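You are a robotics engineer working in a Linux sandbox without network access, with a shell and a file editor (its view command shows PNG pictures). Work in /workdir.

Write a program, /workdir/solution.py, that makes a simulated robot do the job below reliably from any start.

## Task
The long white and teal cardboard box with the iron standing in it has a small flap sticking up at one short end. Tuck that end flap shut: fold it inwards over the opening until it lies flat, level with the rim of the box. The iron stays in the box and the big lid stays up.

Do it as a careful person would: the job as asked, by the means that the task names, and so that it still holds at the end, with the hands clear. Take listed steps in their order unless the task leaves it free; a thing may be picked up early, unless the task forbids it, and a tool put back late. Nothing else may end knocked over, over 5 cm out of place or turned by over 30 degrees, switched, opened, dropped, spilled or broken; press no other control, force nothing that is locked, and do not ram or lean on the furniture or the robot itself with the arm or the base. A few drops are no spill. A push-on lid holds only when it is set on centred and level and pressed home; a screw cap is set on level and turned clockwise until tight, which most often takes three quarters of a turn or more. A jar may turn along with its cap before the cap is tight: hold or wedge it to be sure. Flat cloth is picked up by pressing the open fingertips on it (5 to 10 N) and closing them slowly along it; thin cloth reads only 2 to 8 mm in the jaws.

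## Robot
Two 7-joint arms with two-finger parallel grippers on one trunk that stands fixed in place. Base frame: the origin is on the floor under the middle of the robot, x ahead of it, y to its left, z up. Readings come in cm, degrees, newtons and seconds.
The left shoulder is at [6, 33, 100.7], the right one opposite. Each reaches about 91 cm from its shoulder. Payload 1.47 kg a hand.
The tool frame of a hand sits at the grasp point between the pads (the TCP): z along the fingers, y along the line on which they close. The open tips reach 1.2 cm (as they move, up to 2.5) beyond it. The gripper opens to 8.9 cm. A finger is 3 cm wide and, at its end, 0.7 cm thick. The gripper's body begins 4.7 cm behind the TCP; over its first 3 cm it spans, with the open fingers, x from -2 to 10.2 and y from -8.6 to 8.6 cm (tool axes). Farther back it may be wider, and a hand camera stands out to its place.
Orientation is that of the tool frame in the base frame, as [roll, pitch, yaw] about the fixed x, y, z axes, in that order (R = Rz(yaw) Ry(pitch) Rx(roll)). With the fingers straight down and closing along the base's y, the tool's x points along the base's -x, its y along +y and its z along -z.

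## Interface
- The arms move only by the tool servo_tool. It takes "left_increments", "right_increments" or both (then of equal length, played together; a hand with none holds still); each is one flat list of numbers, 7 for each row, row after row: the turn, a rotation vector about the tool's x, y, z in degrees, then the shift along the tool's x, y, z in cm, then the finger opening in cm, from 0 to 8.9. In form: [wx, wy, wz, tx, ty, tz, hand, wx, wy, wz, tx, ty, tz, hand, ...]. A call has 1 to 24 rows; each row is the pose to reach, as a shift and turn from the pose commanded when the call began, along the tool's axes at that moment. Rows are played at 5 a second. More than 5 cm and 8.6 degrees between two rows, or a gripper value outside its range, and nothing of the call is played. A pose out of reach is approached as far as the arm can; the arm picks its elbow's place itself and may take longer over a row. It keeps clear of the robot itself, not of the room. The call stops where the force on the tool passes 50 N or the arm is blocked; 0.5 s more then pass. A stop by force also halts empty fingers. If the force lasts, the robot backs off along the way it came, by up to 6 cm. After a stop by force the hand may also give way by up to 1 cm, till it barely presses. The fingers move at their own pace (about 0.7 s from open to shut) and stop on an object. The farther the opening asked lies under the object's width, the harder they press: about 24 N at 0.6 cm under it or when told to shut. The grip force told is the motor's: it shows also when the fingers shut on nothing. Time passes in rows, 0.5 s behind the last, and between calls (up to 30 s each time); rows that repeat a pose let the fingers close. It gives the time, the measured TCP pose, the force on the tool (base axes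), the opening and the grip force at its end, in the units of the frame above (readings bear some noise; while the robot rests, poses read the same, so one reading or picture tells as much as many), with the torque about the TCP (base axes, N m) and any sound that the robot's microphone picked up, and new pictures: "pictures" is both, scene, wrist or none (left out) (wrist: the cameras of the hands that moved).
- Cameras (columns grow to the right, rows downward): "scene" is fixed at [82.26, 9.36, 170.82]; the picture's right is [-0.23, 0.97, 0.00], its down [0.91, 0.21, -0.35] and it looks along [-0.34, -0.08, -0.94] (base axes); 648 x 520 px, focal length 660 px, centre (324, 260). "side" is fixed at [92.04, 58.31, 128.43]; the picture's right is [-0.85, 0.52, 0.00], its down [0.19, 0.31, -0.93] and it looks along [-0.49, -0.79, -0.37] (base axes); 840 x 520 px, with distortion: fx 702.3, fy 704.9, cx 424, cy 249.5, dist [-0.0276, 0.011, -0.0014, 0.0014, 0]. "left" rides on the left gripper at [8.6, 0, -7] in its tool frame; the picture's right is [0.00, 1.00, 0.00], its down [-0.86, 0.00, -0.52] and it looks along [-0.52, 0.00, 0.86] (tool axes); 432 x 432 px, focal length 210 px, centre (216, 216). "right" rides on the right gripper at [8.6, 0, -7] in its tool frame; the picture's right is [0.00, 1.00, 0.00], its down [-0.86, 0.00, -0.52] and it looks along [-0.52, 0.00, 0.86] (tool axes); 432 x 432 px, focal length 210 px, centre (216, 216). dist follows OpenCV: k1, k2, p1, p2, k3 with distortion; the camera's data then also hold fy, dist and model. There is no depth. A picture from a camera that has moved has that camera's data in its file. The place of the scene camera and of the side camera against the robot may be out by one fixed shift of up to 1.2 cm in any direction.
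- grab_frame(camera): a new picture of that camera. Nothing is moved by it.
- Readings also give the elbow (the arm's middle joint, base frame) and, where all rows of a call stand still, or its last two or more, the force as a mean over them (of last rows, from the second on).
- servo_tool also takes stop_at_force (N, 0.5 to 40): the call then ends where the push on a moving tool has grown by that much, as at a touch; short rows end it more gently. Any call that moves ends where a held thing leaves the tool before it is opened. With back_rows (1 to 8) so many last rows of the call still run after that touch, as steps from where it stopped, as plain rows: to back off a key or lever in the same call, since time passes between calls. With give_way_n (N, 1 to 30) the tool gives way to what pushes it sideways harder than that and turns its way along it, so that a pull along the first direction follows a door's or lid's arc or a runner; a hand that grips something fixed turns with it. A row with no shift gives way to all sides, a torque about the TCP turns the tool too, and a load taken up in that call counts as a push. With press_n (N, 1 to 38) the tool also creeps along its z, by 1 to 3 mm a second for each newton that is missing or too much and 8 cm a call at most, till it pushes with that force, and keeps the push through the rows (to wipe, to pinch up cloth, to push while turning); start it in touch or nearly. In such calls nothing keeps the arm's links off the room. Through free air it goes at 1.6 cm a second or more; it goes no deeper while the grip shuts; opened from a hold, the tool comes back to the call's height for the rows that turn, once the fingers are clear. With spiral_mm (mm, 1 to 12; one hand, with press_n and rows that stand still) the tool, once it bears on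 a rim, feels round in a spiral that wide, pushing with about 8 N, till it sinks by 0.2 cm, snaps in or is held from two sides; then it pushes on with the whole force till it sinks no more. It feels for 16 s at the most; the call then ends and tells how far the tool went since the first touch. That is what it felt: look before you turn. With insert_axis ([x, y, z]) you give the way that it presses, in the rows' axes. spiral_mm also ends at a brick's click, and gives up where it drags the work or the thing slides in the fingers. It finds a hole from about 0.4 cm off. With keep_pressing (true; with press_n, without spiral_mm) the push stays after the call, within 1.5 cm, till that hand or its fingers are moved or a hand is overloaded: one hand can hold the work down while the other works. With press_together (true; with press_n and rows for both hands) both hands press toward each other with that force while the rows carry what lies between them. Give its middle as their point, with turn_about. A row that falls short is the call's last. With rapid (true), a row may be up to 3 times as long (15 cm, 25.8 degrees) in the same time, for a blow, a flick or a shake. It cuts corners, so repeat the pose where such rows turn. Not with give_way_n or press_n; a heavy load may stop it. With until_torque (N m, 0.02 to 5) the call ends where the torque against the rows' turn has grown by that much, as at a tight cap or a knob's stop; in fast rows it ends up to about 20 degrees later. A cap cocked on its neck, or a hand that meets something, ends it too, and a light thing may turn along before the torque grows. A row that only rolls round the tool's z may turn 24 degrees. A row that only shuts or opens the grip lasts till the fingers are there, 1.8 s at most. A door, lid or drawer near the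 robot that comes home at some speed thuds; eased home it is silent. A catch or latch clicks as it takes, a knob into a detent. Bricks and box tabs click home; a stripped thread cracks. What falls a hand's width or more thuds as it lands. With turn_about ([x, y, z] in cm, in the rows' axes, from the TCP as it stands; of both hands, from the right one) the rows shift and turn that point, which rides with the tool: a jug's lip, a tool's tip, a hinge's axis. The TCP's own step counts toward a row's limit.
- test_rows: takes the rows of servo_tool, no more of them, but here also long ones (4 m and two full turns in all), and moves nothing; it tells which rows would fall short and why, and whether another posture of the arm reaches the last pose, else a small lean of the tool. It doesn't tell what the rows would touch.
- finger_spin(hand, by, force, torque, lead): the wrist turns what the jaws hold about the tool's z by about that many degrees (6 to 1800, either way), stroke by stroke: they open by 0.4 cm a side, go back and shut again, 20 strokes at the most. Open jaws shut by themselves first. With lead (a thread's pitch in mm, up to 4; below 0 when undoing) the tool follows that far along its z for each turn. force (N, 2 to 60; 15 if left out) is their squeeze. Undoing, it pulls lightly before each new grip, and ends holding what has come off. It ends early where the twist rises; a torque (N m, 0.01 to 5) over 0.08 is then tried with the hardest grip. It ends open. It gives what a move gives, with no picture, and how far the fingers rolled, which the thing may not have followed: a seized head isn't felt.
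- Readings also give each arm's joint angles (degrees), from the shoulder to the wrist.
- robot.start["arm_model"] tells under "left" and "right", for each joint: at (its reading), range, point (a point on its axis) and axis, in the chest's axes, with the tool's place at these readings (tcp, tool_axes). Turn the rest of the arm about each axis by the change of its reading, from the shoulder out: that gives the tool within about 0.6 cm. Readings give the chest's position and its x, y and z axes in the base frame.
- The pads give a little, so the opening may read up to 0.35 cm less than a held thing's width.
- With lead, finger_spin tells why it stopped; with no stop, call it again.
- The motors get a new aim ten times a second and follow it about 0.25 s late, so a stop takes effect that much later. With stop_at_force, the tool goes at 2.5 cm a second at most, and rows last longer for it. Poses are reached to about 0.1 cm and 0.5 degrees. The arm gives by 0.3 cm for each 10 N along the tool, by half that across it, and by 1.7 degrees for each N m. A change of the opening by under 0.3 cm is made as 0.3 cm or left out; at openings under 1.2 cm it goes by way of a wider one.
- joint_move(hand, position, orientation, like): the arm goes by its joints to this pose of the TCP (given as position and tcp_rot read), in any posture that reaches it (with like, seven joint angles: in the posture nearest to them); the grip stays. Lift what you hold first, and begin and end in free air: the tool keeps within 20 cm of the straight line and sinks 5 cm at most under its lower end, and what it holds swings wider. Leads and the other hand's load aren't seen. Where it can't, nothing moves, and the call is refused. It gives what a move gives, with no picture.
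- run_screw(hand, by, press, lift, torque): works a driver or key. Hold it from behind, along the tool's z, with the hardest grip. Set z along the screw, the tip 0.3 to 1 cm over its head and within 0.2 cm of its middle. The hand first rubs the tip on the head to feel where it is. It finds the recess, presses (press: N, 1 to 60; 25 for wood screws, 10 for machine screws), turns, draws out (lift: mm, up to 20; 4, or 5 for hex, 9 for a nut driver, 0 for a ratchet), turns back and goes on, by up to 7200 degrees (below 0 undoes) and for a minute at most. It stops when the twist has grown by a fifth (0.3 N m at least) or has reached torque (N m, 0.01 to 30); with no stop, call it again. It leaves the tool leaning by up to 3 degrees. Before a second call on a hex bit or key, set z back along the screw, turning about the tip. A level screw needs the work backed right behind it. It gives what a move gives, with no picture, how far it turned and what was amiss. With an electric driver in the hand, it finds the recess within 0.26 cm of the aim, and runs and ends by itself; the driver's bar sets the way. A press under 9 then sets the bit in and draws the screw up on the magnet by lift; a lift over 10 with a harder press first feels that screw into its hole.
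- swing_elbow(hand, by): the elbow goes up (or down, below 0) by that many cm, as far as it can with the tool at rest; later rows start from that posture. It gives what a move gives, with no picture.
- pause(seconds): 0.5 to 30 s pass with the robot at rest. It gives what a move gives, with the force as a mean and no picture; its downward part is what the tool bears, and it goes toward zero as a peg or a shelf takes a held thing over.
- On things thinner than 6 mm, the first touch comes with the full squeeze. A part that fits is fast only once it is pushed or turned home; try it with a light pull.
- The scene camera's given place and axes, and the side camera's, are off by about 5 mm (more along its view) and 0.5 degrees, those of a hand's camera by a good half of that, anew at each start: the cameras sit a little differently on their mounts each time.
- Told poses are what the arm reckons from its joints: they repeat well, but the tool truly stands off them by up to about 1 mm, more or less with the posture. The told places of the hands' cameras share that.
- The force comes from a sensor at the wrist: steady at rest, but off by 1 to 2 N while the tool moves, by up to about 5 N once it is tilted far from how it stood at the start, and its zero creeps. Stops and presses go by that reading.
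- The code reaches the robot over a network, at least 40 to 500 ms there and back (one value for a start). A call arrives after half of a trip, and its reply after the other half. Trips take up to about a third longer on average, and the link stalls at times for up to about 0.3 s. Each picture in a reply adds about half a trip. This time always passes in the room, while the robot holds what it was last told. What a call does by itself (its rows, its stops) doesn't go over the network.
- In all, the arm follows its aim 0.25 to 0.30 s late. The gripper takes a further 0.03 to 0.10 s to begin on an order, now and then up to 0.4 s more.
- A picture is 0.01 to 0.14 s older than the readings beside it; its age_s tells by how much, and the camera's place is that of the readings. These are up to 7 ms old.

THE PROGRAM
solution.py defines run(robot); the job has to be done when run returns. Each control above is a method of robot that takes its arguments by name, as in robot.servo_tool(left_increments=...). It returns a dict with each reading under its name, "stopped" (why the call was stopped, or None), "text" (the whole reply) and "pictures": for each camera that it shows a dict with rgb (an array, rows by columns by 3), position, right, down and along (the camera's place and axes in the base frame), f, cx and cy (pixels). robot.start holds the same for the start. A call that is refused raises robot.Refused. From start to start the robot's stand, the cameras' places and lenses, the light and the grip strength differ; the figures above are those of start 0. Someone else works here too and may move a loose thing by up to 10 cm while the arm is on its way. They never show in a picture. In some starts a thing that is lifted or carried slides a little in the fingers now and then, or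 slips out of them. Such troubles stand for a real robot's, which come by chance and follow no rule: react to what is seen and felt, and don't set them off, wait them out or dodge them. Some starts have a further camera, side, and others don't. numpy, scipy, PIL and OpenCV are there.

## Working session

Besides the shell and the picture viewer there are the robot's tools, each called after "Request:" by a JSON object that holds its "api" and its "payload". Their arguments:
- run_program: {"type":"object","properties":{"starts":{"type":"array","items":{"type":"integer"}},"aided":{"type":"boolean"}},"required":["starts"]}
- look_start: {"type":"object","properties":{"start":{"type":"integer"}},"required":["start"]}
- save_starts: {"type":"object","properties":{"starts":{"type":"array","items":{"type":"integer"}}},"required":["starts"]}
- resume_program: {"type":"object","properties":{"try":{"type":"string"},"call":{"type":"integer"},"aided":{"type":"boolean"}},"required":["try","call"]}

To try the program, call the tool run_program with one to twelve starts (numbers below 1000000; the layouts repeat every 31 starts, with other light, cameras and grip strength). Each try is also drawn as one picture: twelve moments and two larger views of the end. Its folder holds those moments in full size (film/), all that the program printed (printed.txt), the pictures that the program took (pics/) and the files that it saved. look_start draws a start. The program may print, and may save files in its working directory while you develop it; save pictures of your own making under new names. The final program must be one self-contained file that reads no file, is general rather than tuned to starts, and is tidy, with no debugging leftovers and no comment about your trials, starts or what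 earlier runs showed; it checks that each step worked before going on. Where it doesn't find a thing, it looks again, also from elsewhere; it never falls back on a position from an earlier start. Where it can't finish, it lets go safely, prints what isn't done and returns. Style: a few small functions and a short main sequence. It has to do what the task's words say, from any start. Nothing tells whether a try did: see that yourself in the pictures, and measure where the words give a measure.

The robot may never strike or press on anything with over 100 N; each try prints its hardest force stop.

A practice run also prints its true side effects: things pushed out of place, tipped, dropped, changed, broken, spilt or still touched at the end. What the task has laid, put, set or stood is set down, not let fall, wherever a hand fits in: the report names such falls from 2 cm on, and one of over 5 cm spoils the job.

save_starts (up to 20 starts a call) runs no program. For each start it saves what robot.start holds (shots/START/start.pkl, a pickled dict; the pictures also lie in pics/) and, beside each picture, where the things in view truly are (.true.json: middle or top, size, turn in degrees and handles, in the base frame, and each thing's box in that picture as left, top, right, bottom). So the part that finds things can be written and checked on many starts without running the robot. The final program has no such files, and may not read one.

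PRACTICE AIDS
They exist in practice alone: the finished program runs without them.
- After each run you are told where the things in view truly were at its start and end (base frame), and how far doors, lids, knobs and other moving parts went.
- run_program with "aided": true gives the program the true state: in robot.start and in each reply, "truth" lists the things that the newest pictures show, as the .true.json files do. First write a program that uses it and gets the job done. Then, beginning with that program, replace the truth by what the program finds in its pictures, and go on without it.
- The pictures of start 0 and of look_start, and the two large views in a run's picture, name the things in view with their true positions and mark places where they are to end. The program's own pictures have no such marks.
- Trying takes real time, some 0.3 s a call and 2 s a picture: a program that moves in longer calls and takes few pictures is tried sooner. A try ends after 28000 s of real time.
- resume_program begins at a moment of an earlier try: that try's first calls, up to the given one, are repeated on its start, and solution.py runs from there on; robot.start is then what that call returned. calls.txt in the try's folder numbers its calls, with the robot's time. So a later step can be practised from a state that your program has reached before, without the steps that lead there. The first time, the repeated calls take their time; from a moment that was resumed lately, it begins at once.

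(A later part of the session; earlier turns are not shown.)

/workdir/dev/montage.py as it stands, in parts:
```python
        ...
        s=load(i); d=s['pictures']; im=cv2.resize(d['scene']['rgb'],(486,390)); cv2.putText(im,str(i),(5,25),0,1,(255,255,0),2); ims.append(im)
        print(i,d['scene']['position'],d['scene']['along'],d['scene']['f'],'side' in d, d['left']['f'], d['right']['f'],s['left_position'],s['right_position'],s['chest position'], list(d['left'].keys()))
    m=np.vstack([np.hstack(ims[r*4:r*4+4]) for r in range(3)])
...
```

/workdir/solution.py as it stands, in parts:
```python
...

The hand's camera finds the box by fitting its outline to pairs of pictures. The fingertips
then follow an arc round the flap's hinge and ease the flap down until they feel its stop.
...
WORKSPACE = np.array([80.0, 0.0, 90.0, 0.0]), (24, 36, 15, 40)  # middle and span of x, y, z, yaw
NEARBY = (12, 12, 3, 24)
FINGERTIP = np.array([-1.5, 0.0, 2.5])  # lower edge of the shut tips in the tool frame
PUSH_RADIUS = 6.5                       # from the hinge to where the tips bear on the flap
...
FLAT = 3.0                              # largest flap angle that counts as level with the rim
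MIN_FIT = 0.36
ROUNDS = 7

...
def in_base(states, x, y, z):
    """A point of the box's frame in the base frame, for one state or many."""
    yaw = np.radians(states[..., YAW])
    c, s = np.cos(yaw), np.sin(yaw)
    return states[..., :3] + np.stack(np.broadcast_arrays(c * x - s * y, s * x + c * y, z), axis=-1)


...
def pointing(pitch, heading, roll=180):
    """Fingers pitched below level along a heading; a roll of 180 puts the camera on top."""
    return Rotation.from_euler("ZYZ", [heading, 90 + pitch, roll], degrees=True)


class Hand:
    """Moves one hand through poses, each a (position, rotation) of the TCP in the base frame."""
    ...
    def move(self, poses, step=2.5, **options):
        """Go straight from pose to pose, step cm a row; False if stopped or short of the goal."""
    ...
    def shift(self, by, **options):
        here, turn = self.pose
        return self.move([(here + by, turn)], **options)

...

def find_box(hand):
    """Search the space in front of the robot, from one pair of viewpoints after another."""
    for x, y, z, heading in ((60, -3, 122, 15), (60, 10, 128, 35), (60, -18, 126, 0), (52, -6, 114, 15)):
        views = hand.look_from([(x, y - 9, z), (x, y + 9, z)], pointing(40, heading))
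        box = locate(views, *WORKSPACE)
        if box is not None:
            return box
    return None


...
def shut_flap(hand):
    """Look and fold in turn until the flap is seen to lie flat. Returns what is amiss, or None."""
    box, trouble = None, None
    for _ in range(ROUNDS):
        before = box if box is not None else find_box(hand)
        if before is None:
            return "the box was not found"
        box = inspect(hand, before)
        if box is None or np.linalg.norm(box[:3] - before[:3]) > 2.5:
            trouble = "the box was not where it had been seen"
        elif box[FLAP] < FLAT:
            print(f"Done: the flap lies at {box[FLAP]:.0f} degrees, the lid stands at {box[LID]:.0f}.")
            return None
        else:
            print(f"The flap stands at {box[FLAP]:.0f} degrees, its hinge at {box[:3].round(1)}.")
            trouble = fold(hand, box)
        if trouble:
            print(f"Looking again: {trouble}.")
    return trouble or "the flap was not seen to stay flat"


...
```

Request:
{"api": "run_program", "payload": {"starts": [101,105,110]}}

```text
start 101: the program ran to its end; ended at 67 s after 32 calls; force stops 0; side effects: none; picture: runs/007_start101/film.png
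truly, at the start (base frame, cm): iron box flap middle [85.0, -3.0, 94.5], turned to 110.0 degrees (shut 0.0, open 150.0)
truly, at the end (base frame, cm): iron box flap middle [85.0, 3.1, 90.4], turned to -0.0 degrees (shut 0.0, open 150.0); iron box lid middle [94.1, 15.0, 97.7], turned to 100.1 degrees (shut 0.0, open 110.0); ironing board middle [84.4, -8.6, 74.3], turned -90.0 degrees; iron box middle [85.0, 15.0, 83.3], turned -90.0 degrees; iron dial middle [84.8, 24.4, 86.7], turned to 180.0 degrees (shut 0.0, open 180.0); cordless iron middle [84.9, 24.4, 90.4], turned 19.0 degrees; clothes peg jaw middle [85.4, -27.4, 77.1], turned to -0.0 degrees (shut 0.0, open 18.0); clothes peg middle [85.7, -28.2, 77.1], turned 35.0 degrees; clothes peg jaw middle [86.8, -29.0, 78.1], turned to -0.0 degrees (shut 0.0, open 18.0); clothes peg middle [86.4, -29.8, 78.1], turned -13.0 degrees
truly, parts that move: iron box flap turns from 0 (shut) to 150 (open) degrees: 110 at the start, -0 to 110 on the way, -0 at the end; iron box lid turns from 0 (shut) to 110 (open) degrees: 100 at the start, 100 to 100.1 on the way, 100.1 at the end; iron dial turns from 0 (shut) to 180 (open) degrees: 180 at the start, 180 to 180 on the way, 180 at the end; clothes peg jaw turns from 0 (shut) to 18 (open) degrees: -0 at the start, -0 to -0 on the way, -0 at the end; clothes peg jaw turns from 0 (shut) to 18 (open) degrees: -0 at the start, -0 to -0 on the way, -0 at the end; clothes peg jaw turns from 0 (shut) to 18 (open) degrees: -0 at the start, -0 to -0 on the way, -0 at the end; clothes peg jaw turns from 0 (shut) to 18 (open) degrees: -0 at the start, -0 to -0 on the way, -0 at the end; clothes peg jaw turns from 0 (shut) to 18 (open) degrees: -0 at the start, -0 to -0 on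 the way, -0 at the end
The flap stands at 111 degrees, its hinge at [84.7 -1.1 90.6].
press ended -0.22 cm from the rim
Done: the flap lies at 1 degrees, the lid stands at 100.

start 105: the program ran to its end; ended at 73 s after 32 calls; force stops 0; side effects: none; picture: runs/007_start105/film.png
truly, at the start (base frame, cm): iron box flap middle [80.0, -3.0, 94.5], turned to 110.0 degrees (shut 0.0, open 150.0)
truly, at the end (base frame, cm): iron box flap middle [80.0, 3.1, 90.4], turned to -0.0 degrees (shut 0.0, open 150.0); iron box lid middle [89.1, 15.0, 97.7], turned to 100.1 degrees (shut 0.0, open 110.0); ironing board middle [79.4, -8.6, 74.3], turned -90.0 degrees; iron box middle [80.0, 15.0, 83.3], turned -90.0 degrees; iron dial middle [79.8, 24.4, 86.7], turned to 180.0 degrees (shut 0.0, open 180.0); cordless iron middle [79.8, 24.4, 90.4], turned 19.0 degrees; clothes peg jaw middle [80.4, -27.4, 77.1], turned to -0.0 degrees (shut 0.0, open 18.0); clothes peg middle [80.7, -28.2, 77.1], turned 35.0 degrees; clothes peg jaw middle [81.8, -28.9, 78.1], turned to -0.0 degrees (shut 0.0, open 18.0); clothes peg middle [81.4, -29.7, 78.1], turned -13.0 degrees; clothes peg middle [81.2, -28.9, 77.1], turned -145.0 degrees
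truly, parts that move: iron box flap turns from 0 (shut) to 150 (open) degrees: 110 at the start, -0 to 110 on the way, -0 at the end; iron box lid turns from 0 (shut) to 110 (open) degrees: 100 at the start, 100 to 100.1 on the way, 100.1 at the end; iron dial turns from 0 (shut) to 180 (open) degrees: 180 at the start, 180 to 180 on the way, 180 at the end; clothes peg jaw turns from 0 (shut) to 18 (open) degrees: -0 at the start, -0 to -0 on the way, -0 at the end; clothes peg jaw turns from 0 (shut) to 18 (open) degrees: -0 at the start, -0 to -0 on the way, -0 at the end; clothes peg jaw turns from 0 (shut) to 18 (open) degrees: -0 at the start, -0 to -0 on the way, -0 at the end; clothes peg jaw turns from 0 (shut) to 18 (open) degrees: -0 at the start, -0 to -0 on the way, -0 at the end; clothes peg jaw turns from 0 (shut) to 18 (open) degrees: -0 at the start, -0 to -0 on the way, -0 at the end
The flap stands at 109 degrees, its hinge at [80.2 -1.8 90.7].
press ended -0.21 cm from the rim
Done: the flap lies at 0 degrees, the lid stands at 100.

start 110: the program ran to its end; ended at 64 s after 31 calls; force stops 0; side effects: none; picture: runs/007_start110/film.png
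truly, at the start (base frame, cm): iron box flap middle [85.0, -3.0, 94.5], turned to 110.0 degrees (shut 0.0, open 150.0)
truly, at the end (base frame, cm): iron box flap middle [85.0, 3.1, 90.4], turned to -0.0 degrees (shut 0.0, open 150.0); iron box lid middle [94.1, 15.0, 97.7], turned to 100.1 degrees (shut 0.0, open 110.0); ironing board middle [84.4, -8.6, 74.3], turned -90.0 degrees; iron box middle [85.0, 15.0, 83.3], turned -90.0 degrees; iron dial middle [84.8, 24.4, 86.7], turned to 180.0 degrees (shut 0.0, open 180.0); cordless iron middle [84.9, 24.4, 90.4], turned 19.0 degrees; clothes peg jaw middle [85.4, -27.4, 77.1], turned to -0.0 degrees (shut 0.0, open 18.0); clothes peg middle [85.7, -28.2, 77.1], turned 35.0 degrees; clothes peg jaw middle [86.8, -29.0, 78.1], turned to -0.0 degrees (shut 0.0, open 18.0); clothes peg middle [86.4, -29.8, 78.1], turned -13.0 degrees; clothes peg middle [86.2, -28.9, 77.1], turned -145.0 degrees
truly, parts that move: iron box flap turns from 0 (shut) to 150 (open) degrees: 110 at the start, -0 to 110 on the way, -0 at the end; iron box lid turns from 0 (shut) to 110 (open) degrees: 100 at the start, 100 to 100.1 on the way, 100.1 at the end; iron dial turns from 0 (shut) to 180 (open) degrees: 180 at the start, 180 to 180 on the way, 180 at the end; clothes peg jaw turns from 0 (shut) to 18 (open) degrees: -0 at the start, -0 to -0 on the way, -0 at the end; clothes peg jaw turns from 0 (shut) to 18 (open) degrees: -0 at the start, -0 to -0 on the way, -0 at the end; clothes peg jaw turns from 0 (shut) to 18 (open) degrees: -0 at the start, -0 to -0 on the way, -0 at the end; clothes peg jaw turns from 0 (shut) to 18 (open) degrees: -0 at the start, -0 to -0 on the way, -0 at the end; clothes peg jaw turns from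 0 (shut) to 18 (open) degrees: -0 at the start, -0 to -0 on the way, -0 at the end
The flap stands at 111 degrees, its hinge at [85.3 -0.9 90.1].
press ended +0.32 cm from the rim
Done: the flap lies at 0 degrees, the lid stands at 100.
```

View /workdir/runs/007_start105/film.png

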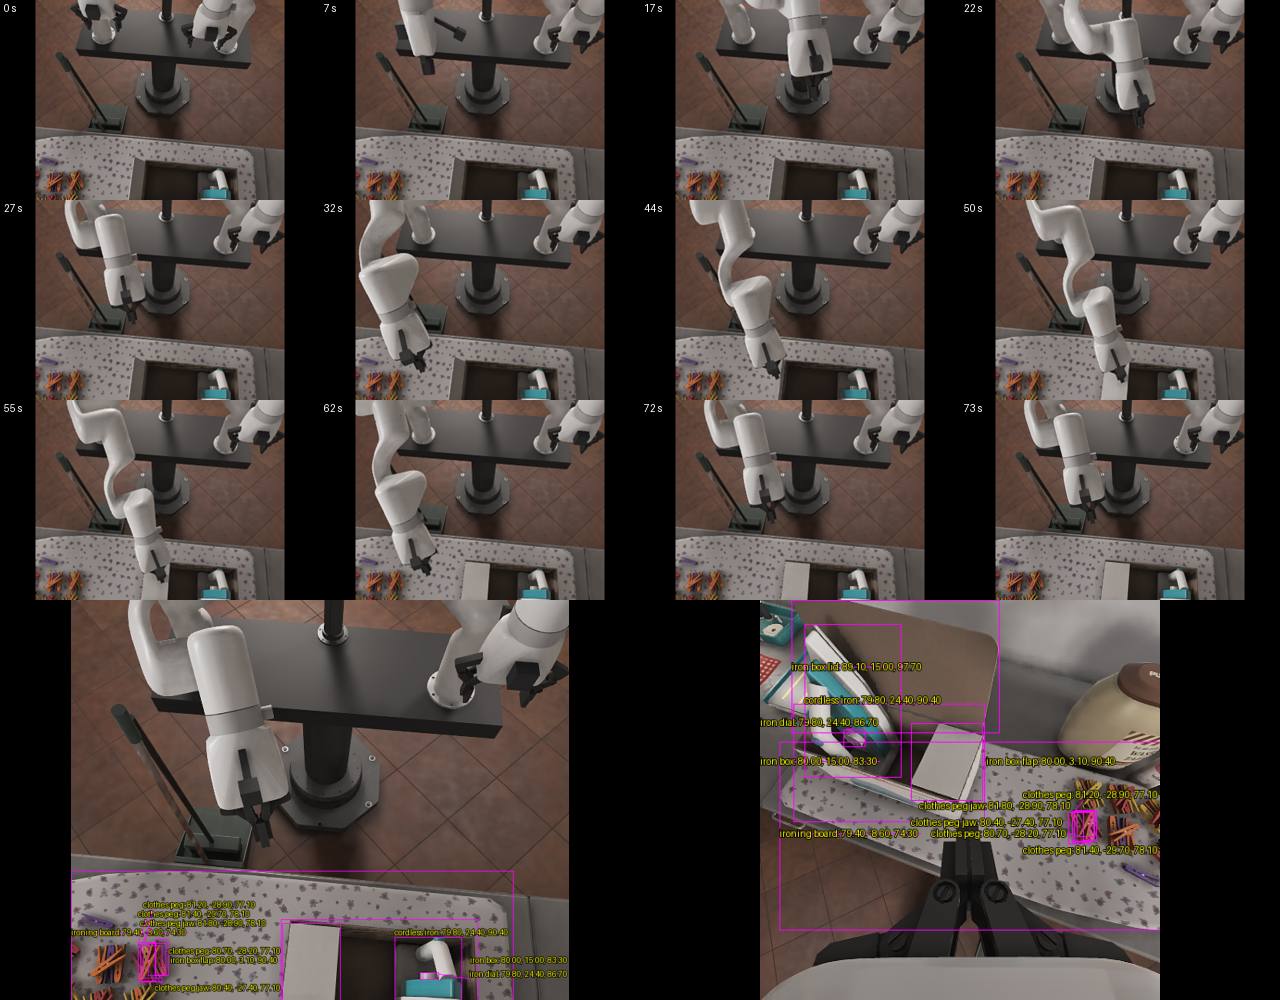

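```bash
cd /workdir/runs; cat 007_start105/calls.txt | tr '\n' ';'; cp ../solution.py ../dev/v1.py
```

```text
1 1.9 s servo_tool;2 3.1 s servo_tool;3 6.6 s servo_tool;4 10.0 s servo_tool;5 11.3 s pause;6 11.6 s grab_frame;7 15.0 s servo_tool;8 16.4 s pause;9 16.7 s grab_frame;10 22.0 s servo_tool;11 23.3 s pause;12 23.6 s grab_frame;13 25.8 s servo_tool;14 27.2 s pause;15 27.5 s grab_frame;16 29.3 s test_rows;17 32.3 s servo_tool;18 36.6 s servo_tool;19 37.9 s pause;20 38.2 s grab_frame;21 44.1 s servo_tool;22 49.5 s servo_tool;23 55.1 s servo_tool;24 58.0 s servo_tool;25 61.6 s servo_tool;26 63.2 s servo_tool;27 67.0 s servo_tool;28 68.3 s pause;29 68.7 s grab_frame;30 70.8 s servo_tool;31 72.2 s pause;32 72.5 s grab_frame;
```

```bash
cd /workdir; python3 - <<'E'
s=open('solution.py').read()
s=s.replace("MIN_FIT = 0.36\n","MIN_FIT = 0.4                           # least support in a picture for the box to count as seen\n")
s=s.replace("NEARBY = (12, 12, 3, 24)\n","NEARBY = (12, 12, 3, 24)                # spans searched round a box that has been seen\nLOOKOUTS = ((60, -3, 122, 15), (60, 10, 128, 35), (60, -18, 126, 0), (52, -6, 118, 15))  # x, y, z, heading\n")
s=s.replace('''def find_box(hand):
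    """Search the space in front of the robot, from one pair of viewpoints after another."""
    for x, y, z, heading in ((60, -3, 122, 15), (60, 10, 128, 35), (60, -18, 126, 0), (52, -6, 114, 15)):
''','''def find_box(hand, lookouts):
    """Search the space in front of the robot, from one lookout after another."""
    for x, y, z, heading in itertools.islice(lookouts, len(LOOKOUTS)):
''')
s=s.replace("    box, trouble = None, None\n","    box, trouble, lookouts = None, None, itertools.cycle(LOOKOUTS)\n").replace("else find_box(hand)","else find_box(hand, lookouts)")
open('dev/main.py','w').write(s)
E
cat > dev/harness.py <<'E'


# ---- practice harness
_run, _plan, _ready = run, plan_fold, get_ready
def shove(hand, B, kind):
    def go(pts, R, **kw):
        ok = hand.move([(in_base(B, *p) - R.apply(FINGERTIP), R) for p in pts], **kw)
        print('  shove', kind, ok, hand.reading['stopped'], hand.reading['right_contact_force'])
    if kind == 'pull':
        R = pointing(55, 25); go([(-3, 9, 20), (-3, 9, -2)], R); go([(-14, 9, -2)], R, step=.6); go([(-12, 9, 0), (-12, 9, 20)], R)
    if kind == 'front':
        R = pointing(35, 25); go([(-13, 9, 18), (-13, 9, -5)], R); go([(-3.5, 9, -5)], R, step=.6); go([(-13, 9, -5), (-13, 9, 20)], R)
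    if kind == 'end':
        R = pointing(35, 50); go([(-3, -9, 18), (-3, -9, -8)], R); go([(-3, 6, -8)], R, step=.6); go([(-3, -5, -8), (-3, -5, 20)], R)
    if kind == 'back':
        R = pointing(50, 10); go([(-2, 7, 18), (-2, 7, -1.5)], R); go([(-2, -7, -1.5)], R, step=.6); go([(-2, -4, 2), (-2, -4, 20)], R)
    if kind == 'wide':
        R = pointing(45, 15); go([(-2, 4, 18), (-2, 4, 6)], R); go([(-2, -1, 6), (-2, -4.2, 3.6)], R, step=.6); go([(-2, -4, 20)], R)
    r = hand.robot.grab_frame(camera='right')
    print('  truth', [(t['name'], t['centre'], t.get('now', t.get('yaw')), t.get('pivot')) for t in r['truth'] if t['name'] in ('iron box', 'iron box flap')])
    hand.move([(in_base(B, -17, -4, 22), pointing(40, 20))])
def run(robot):
    global plan_fold, get_ready
    H = [t for t in robot.start['truth'] if t['name'] == 'iron box flap'][0]['pivot']
    B = np.array([*H, 0, 100, 110.]); kind, when = CASES[(round(H[0]), round(H[1]))]; done = []
    def plan_fold(hand, box):
        p = _plan(hand, box)
        if when == 'mid' and not done:
            done.append(1); shove(hand, B, kind)
        if p: print('  pitch', np.degrees(np.arcsin(-p[0][1].apply([0, 0, 1])[2])).round(), 'box', box.round(1))
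        return p
    def get_ready(l, r):
        ok = _ready(l, r)
        if when == 'pre':
            r.move([(np.array([60, -12, 122.]), pointing(40, 15))]); shove(r, B, kind)
        return ok
    _run(robot)
E
cat dev/main.py dev/harness.py > solution.py; echo "CASES={(80,-1):('pull','pre'),(85,-6):('end','mid'),(85,-1):('wide','pre')}" >> solution.py
```

```text
(no output)
```

Request:
{"api": "run_program", "payload": {"starts": [6,7,8], "aided": true}}

```text
start 6: the program ran to its end; ended at 85 s after 39 calls; force stops 0; side effects: none; picture: runs/008_start6/film.png
truly, at the start (base frame, cm): iron box flap middle [80.0, -3.0, 94.5], turned to 110.0 degrees (shut 0.0, open 150.0)
truly, at the end (base frame, cm): iron box flap middle [80.0, 3.1, 90.4], turned to -0.0 degrees (shut 0.0, open 150.0); iron box lid middle [89.1, 15.0, 97.7], turned to 100.1 degrees (shut 0.0, open 110.0); ironing board middle [79.4, -8.6, 74.3], turned -90.0 degrees; iron box middle [80.0, 15.0, 83.3], turned -90.0 degrees; iron dial middle [79.8, 24.4, 86.7], turned to 180.0 degrees (shut 0.0, open 180.0); cordless iron middle [79.8, 24.4, 90.4], turned 19.0 degrees; clothes peg jaw middle [80.4, -27.4, 77.1], turned to -0.0 degrees (shut 0.0, open 18.0); clothes peg middle [80.7, -28.2, 77.1], turned 35.0 degrees; clothes peg jaw middle [81.8, -28.9, 78.1], turned to -0.0 degrees (shut 0.0, open 18.0); clothes peg middle [81.4, -29.7, 78.1], turned -13.0 degrees; clothes peg middle [81.2, -28.9, 77.1], turned -145.0 degrees
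truly, parts that move: iron box flap turns from 0 (shut) to 150 (open) degrees: 110 at the start, -0 to 110 on the way, -0 at the end; iron box lid turns from 0 (shut) to 110 (open) degrees: 100 at the start, 100 to 100.1 on the way, 100.1 at the end; iron dial turns from 0 (shut) to 180 (open) degrees: 180 at the start, 180 to 180 on the way, 180 at the end; clothes peg jaw turns from 0 (shut) to 18 (open) degrees: -0 at the start, -0 to -0 on the way, -0 at the end; clothes peg jaw turns from 0 (shut) to 18 (open) degrees: -0 at the start, -0 to -0 on the way, -0 at the end; wide desk drawer slides from 0 (shut) to 400 (open) mm: 0 at the start, 0 to 0 on the way, 0 at the end; clothes peg jaw turns from 0 (shut) to 18 (open) degrees: -0 at the start, -0 to -0 on the way, -0 at the end; clothes peg jaw turns from 0 (shut) to 18 (open) degrees: -0 at the start, -0 to -0 on the way, -0 at the end
  shove pull False None [0.1, -0.2, 0.1]
  shove pull True None [-0.1, 0.1, -0.1]
  shove pull True None [0.2, 0.1, -0.1]
  truth [('iron box flap', [80.0, -3.0, 94.5], 110.0, [80.0, -1.4, 90.3]), ('iron box', [80.0, 15.0, 83.3], -90.0, None)]
The flap stands at 109 degrees, its hinge at [79.5 -1.2 90.2].
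  pitch 45.0 box [ 79.5  -1.2  90.2  -0.2 100.  109.4]
press ended +0.20 cm from the rim
Done: the flap lies at 0 degrees, the lid stands at 100.

start 7: the program ran to its end; ended at 77 s after 36 calls; force stops 0; side effects: none; picture: runs/008_start7/film.png
truly, at the start (base frame, cm): iron box flap middle [85.0, -8.0, 94.5], turned to 110.0 degrees (shut 0.0, open 150.0)
truly, at the end (base frame, cm): iron box flap middle [85.0, -1.9, 90.4], turned to -0.0 degrees (shut 0.0, open 150.0); iron box lid middle [94.1, 10.0, 97.7], turned to 100.1 degrees (shut 0.0, open 110.0); ironing board middle [84.4, -13.6, 74.3], turned -90.0 degrees; iron box middle [85.0, 10.0, 83.3], turned -90.0 degrees; iron dial middle [84.8, 19.4, 86.7], turned to 180.0 degrees (shut 0.0, open 180.0); cordless iron middle [84.8, 19.4, 90.4], turned 19.0 degrees; clothes peg jaw middle [85.4, -32.4, 77.1], turned to -0.0 degrees (shut 0.0, open 18.0); clothes peg middle [85.7, -33.2, 77.1], turned 35.0 degrees; clothes peg jaw middle [86.8, -34.0, 78.1], turned to -0.0 degrees (shut 0.0, open 18.0); clothes peg middle [86.4, -34.8, 78.1], turned -13.0 degrees; clothes peg middle [86.2, -33.9, 77.1], turned -145.0 degrees
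truly, parts that move: iron box flap turns from 0 (shut) to 150 (open) degrees: 110 at the start, -0 to 110 on the way, -0 at the end; iron box lid turns from 0 (shut) to 110 (open) degrees: 100 at the start, 100 to 100.1 on the way, 100.1 at the end; iron dial turns from 0 (shut) to 180 (open) degrees: 180 at the start, 180 to 180 on the way, 180 at the end; clothes peg jaw turns from 0 (shut) to 18 (open) degrees: -0 at the start, -0 to -0 on the way, -0 at the end; clothes peg jaw turns from 0 (shut) to 18 (open) degrees: -0 at the start, -0 to -0 on the way, -0 at the end; clothes peg jaw turns from 0 (shut) to 18 (open) degrees: -0 at the start, -0 to -0 on the way, -0 at the end; clothes peg jaw turns from 0 (shut) to 18 (open) degrees: -0 at the start, -0 to -0 on the way, -0 at the end; clothes peg jaw turns from 0 (shut) to 18 (open) degrees: -0 at the start, -0 to -0 on the way, -0 at the end
The flap stands at 111 degrees, its hinge at [84.9 -6.1 90. ].
  shove end True None [0.3, -0.3, 0.2]
  shove end False stopped in row 8 (right hand): the arm was blocked; the commanded pose is now the measured one [0.2, -0.6, 0.9]
  shove end True None [0.3, -0.2, -0.3]
  truth [('iron box flap', [85.0, -8.0, 94.5], 110.0, [85.0, -6.4, 90.3]), ('iron box', [85.0, 10.0, 83.3], -90.0, None)]
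  pitch 45.0 box [ 84.9  -6.1  90.   -0.  101.2 110.8]
press ended +0.36 cm from the rim
Done: the flap lies at 0 degrees, the lid stands at 100.

start 8: the program ran to its end; ended at 199 s after 94 calls; force stops 0; side effects: none; picture: runs/008_start8/film.png
truly, at the start (base frame, cm): iron box flap middle [85.0, -3.0, 94.5], turned to 110.0 degrees (shut 0.0, open 150.0)
truly, at the end (base frame, cm): iron box flap middle [85.2, 3.2, 90.4], turned to -0.0 degrees (shut 0.0, open 150.0); iron box lid middle [94.2, 15.1, 97.7], turned to 100.1 degrees (shut 0.0, open 110.0); ironing board middle [84.4, -8.6, 74.3], turned -90.0 degrees; iron box middle [85.2, 15.1, 83.3], turned -90.0 degrees; iron dial middle [84.9, 24.5, 86.7], turned to 180.0 degrees (shut 0.0, open 180.0); cordless iron middle [84.9, 24.5, 90.4], turned 19.0 degrees; clothes peg jaw middle [85.4, -27.4, 77.1], turned to -0.0 degrees (shut 0.0, open 18.0); clothes peg middle [85.7, -28.2, 77.1], turned 35.0 degrees; clothes peg jaw middle [86.8, -29.0, 78.1], turned to -0.0 degrees (shut 0.0, open 18.0); clothes peg middle [86.4, -29.8, 78.1], turned -13.0 degrees; clothes peg middle [86.2, -28.9, 77.1], turned -145.0 degrees
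truly, parts that move: iron box flap turns from 0 (shut) to 150 (open) degrees: 110 at the start, -0 to 143.7 on the way, -0 at the end; iron box lid turns from 0 (shut) to 110 (open) degrees: 100 at the start, 100 to 100.1 on the way, 100.1 at the end; iron dial turns from 0 (shut) to 180 (open) degrees: 180 at the start, 180 to 180 on the way, 180 at the end; clothes peg jaw turns from 0 (shut) to 18 (open) degrees: -0 at the start, -0 to -0 on the way, -0 at the end; clothes peg jaw turns from 0 (shut) to 18 (open) degrees: -0 at the start, -0 to -0 on the way, -0 at the end; clothes peg jaw turns from 0 (shut) to 18 (open) degrees: -0 at the start, -0 to -0 on the way, -0 at the end; clothes peg jaw turns from 0 (shut) to 18 (open) degrees: -0 at the start, -0 to -0 on the way, -0 at the end; clothes peg jaw turns from 0 (shut) to 18 (open) degrees: -0 at the start, -0 to -0 on the way, -0 at the end
  shove wide False None [0.3, 0.4, 0.2]
  shove wide True None [-0.3, 0.3, 0.6]
  shove wide True None [-0.6, 0.4, 0.6]
  truth [('iron box flap', [85.0, -5.1, 92.9], 143.7, [85.0, -1.4, 90.3]), ('iron box', [85.0, 15.0, 83.3], -90.0, None)]
The flap stands at 144 degrees, its hinge at [85.2 -0.9 90.2].
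  pitch 45.0 box [ 85.2  -0.9  90.2  -0.2 101.  144.4]
Looking again: the flap did not give way.
The flap stands at 139 degrees, its hinge at [85.3 -0.8 90.2].
  pitch 45.0 box [ 8.530e+01 -8.000e-01  9.020e+01  1.000e-01  1.010e+02  1.386e+02]
Looking again: the flap did not give way.
The flap stands at 132 degrees, its hinge at [85.4 -0.8 90.2].
  pitch 45.0 box [ 85.4  -0.8  90.2   0.2 100.8 132.2]
Looking again: the flap did not give way.
The flap stands at 126 degrees, its hinge at [85.5 -0.8 90.2].
  pitch 45.0 box [ 85.5  -0.8  90.2   0.2 101.  126. ]
Looking again: the flap did not give way.
The flap stands at 121 degrees, its hinge at [85.5 -0.8 90.1].
  pitch 45.0 box [ 85.5  -0.8  90.1   0.2 101.  121.2]
press ended +0.35 cm from the rim
Done: the flap lies at 1 degrees, the lid stands at 100.
```

View /workdir/runs/008_start7/film.png

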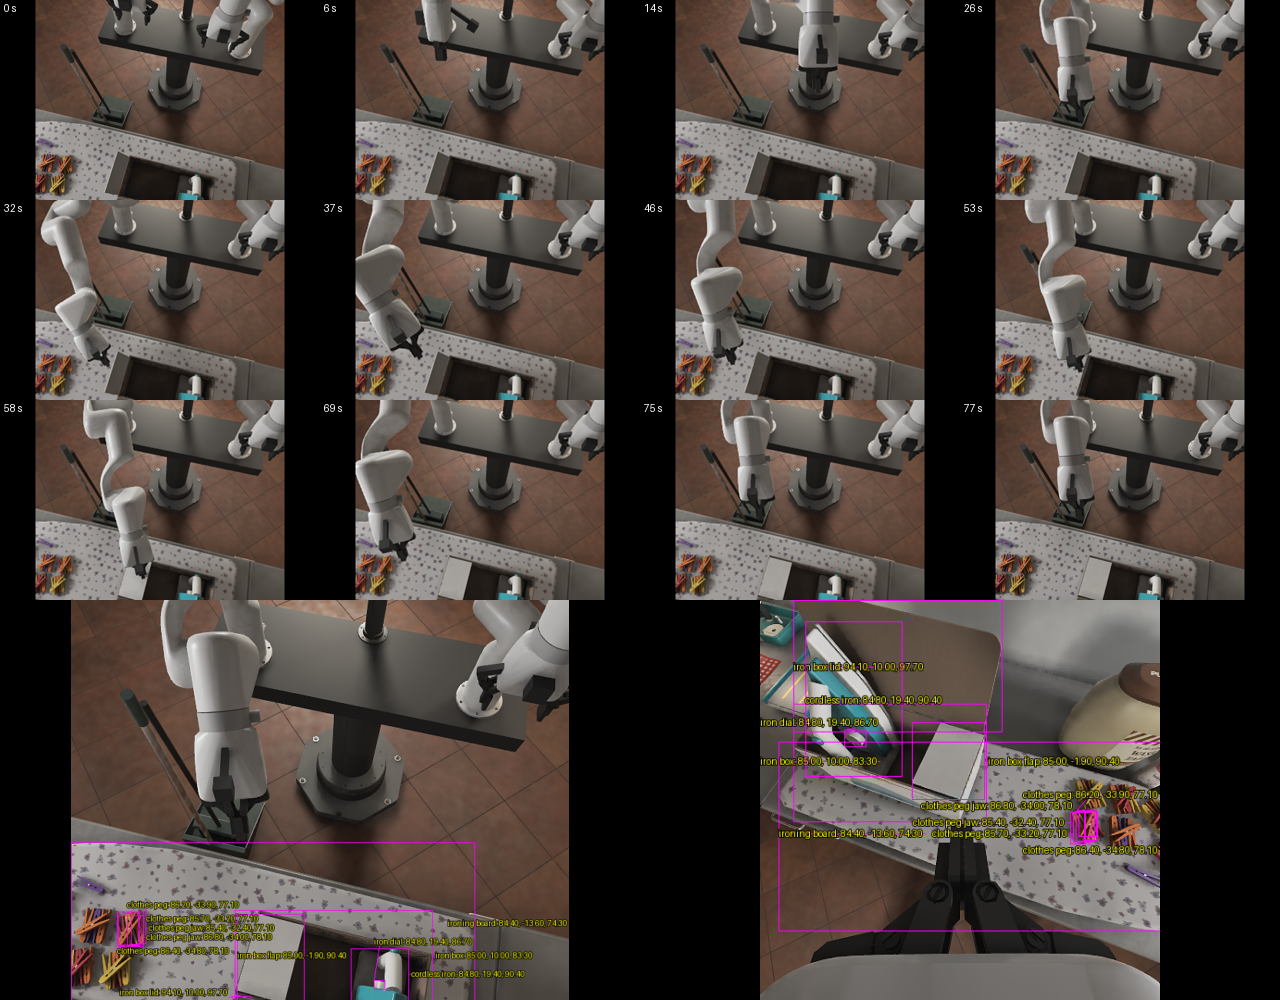

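```bash
cd /workdir/runs; cat 008_start7/calls.txt | tr '\n' ';'; ls 008_start7/film
```

```text
1 1.9 s servo_tool;2 3.0 s servo_tool;3 6.4 s servo_tool;4 9.7 s servo_tool;5 10.9 s pause;6 11.1 s grab_frame;7 13.6 s servo_tool;8 14.8 s pause;9 15.0 s grab_frame;10 20.7 s servo_tool;11 21.9 s pause;12 22.1 s grab_frame;13 24.3 s servo_tool;14 25.5 s pause;15 25.7 s grab_frame;16 27.4 s test_rows;17 31.5 s servo_tool;18 33.7 s servo_tool;19 37.0 s servo_tool;20 37.2 s grab_frame;21 39.4 s servo_tool;22 41.6 s servo_tool;23 45.9 s servo_tool;24 47.1 s pause;25 47.3 s grab_frame;26 53.0 s servo_tool;27 58.1 s servo_tool;28 63.8 s servo_tool;29 67.1 s servo_tool;30 68.8 s servo_tool;31 71.9 s servo_tool;32 73.2 s pause;33 73.3 s grab_frame;34 75.4 s servo_tool;35 76.6 s pause;36 76.8 s grab_frame;00_0s.png
01_6s.png
02_14s.png
03_26s.png
04_32s.png
05_37s.png
06_46s.png
07_53s.png
08_58s.png
09_69s.png
10_75s.png
11_77s.png
```

```bash
cd /workdir; cat dev/main.py > solution.py; cat >> solution.py <<'E'
def run(robot):
    h=Hand(robot,'right',0.)
    def rep(n):
        r=h.reading; print(n,r['right_position'],r['right_joint angles'],r['right_elbow'],r['right_contact_force'],r['stopped'])
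        cv2.imwrite(f'side_{n}.png',robot.grab_frame(camera='side')['pictures']['side']['rgb'][...,::-1])
    rep('a')
    h.shift([0,15,0],step=.6); rep('b')
    h.shift([0,0,12],step=1.5); rep('c')
E
```

```text
(no output)
```

Request:
{"api": "resume_program", "payload": {"try": "runs/008_start7", "call": 17}}

```text
start 7: the program ran to its end; ended at 37 s after 5 calls; force stops 0; side effects: none; picture: runs/009_start7/film.png
truly, at the start (base frame, cm): iron box flap middle [85.0, -8.0, 94.5], turned to 110.0 degrees (shut 0.0, open 150.0)
truly, at the end (base frame, cm): iron box flap middle [85.0, -8.0, 94.5], turned to 110.0 degrees (shut 0.0, open 150.0); ironing board middle [84.4, -13.6, 74.3], turned -90.0 degrees; iron box lid middle [94.1, 10.0, 97.7], turned to 100.0 degrees (shut 0.0, open 110.0); iron box middle [85.0, 10.0, 83.3], turned -90.0 degrees; clothes peg jaw middle [85.4, -32.4, 77.1], turned to -0.0 degrees (shut 0.0, open 18.0); clothes peg middle [85.7, -33.2, 77.1], turned 35.0 degrees; clothes peg jaw middle [86.8, -34.0, 78.1], turned to -0.0 degrees (shut 0.0, open 18.0); clothes peg middle [86.4, -34.8, 78.1], turned -13.0 degrees; clothes peg middle [86.2, -33.9, 77.1], turned -145.0 degrees; clothes peg jaw middle [86.5, -34.8, 77.1], turned to -0.0 degrees (shut 0.0, open 18.0); clothes peg jaw middle [93.7, -31.9, 77.1], turned to -0.0 degrees (shut 0.0, open 18.0); clothes peg jaw middle [87.5, -35.3, 77.1], turned to -0.0 degrees (shut 0.0, open 18.0); clothes peg middle [93.9, -32.8, 77.1], turned 27.0 degrees; clothes peg middle [87.8, -36.2, 77.1], turned 34.0 degrees; clothes peg jaw middle [94.9, -33.8, 78.1], turned to -0.0 degrees (shut 0.0, open 18.0); clothes peg middle [94.3, -33.6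, 77.1], turned -152.0 degrees
truly, parts that move: iron box flap turns from 0 (shut) to 150 (open) degrees: 110 at the start, 110 to 110 on the way, 110 at the end; iron box lid turns from 0 (shut) to 110 (open) degrees: 100 at the start, 100 to 100 on the way, 100 at the end; iron dial turns from 0 (shut) to 180 (open) degrees: 180 at the start, 180 to 180 on the way, 180 at the end; clothes peg jaw turns from 0 (shut) to 18 (open) degrees: -0 at the start, -0 to -0 on the way, -0 at the end; clothes peg jaw turns from 0 (shut) to 18 (open) degrees: -0 at the start, -0 to -0 on the way, -0 at the end; clothes peg jaw turns from 0 (shut) to 18 (open) degrees: -0 at the start, -0 to -0 on the way, -0 at the end; clothes peg jaw turns from 0 (shut) to 18 (open) degrees: -0 at the start, -0 to -0 on the way, -0 at the end; clothes peg jaw turns from 0 (shut) to 18 (open) degrees: -0 at the start, -0 to -0 on the way, -0 at the end
a [81.25, -16.22, 85.02] [-18.2, 56.8, 38.7, 80.6, 41.1, 17.0, -91.8] [32.41, -38.29, 113.31] [0.3, -0.3, 0.2] None
b [81.37, -12.99, 85.41] [-14.4, 57.2, 38.1, 79.2, 40.6, 14.9, -89.4] [32.79, -36.59, 113.09] [0.2, -0.3, 0.1] stopped in row 8 (right hand): the arm was blocked (forearm on something outside); the commanded pose is now the measured one
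c [81.34, -12.97, 97.46] [-12.4, 44.2, 32.8, 78.8, 37.1, 24.1, -75.7] [29.71, -35.31, 118.58] [0.1, -0.3, 0.0] None
```

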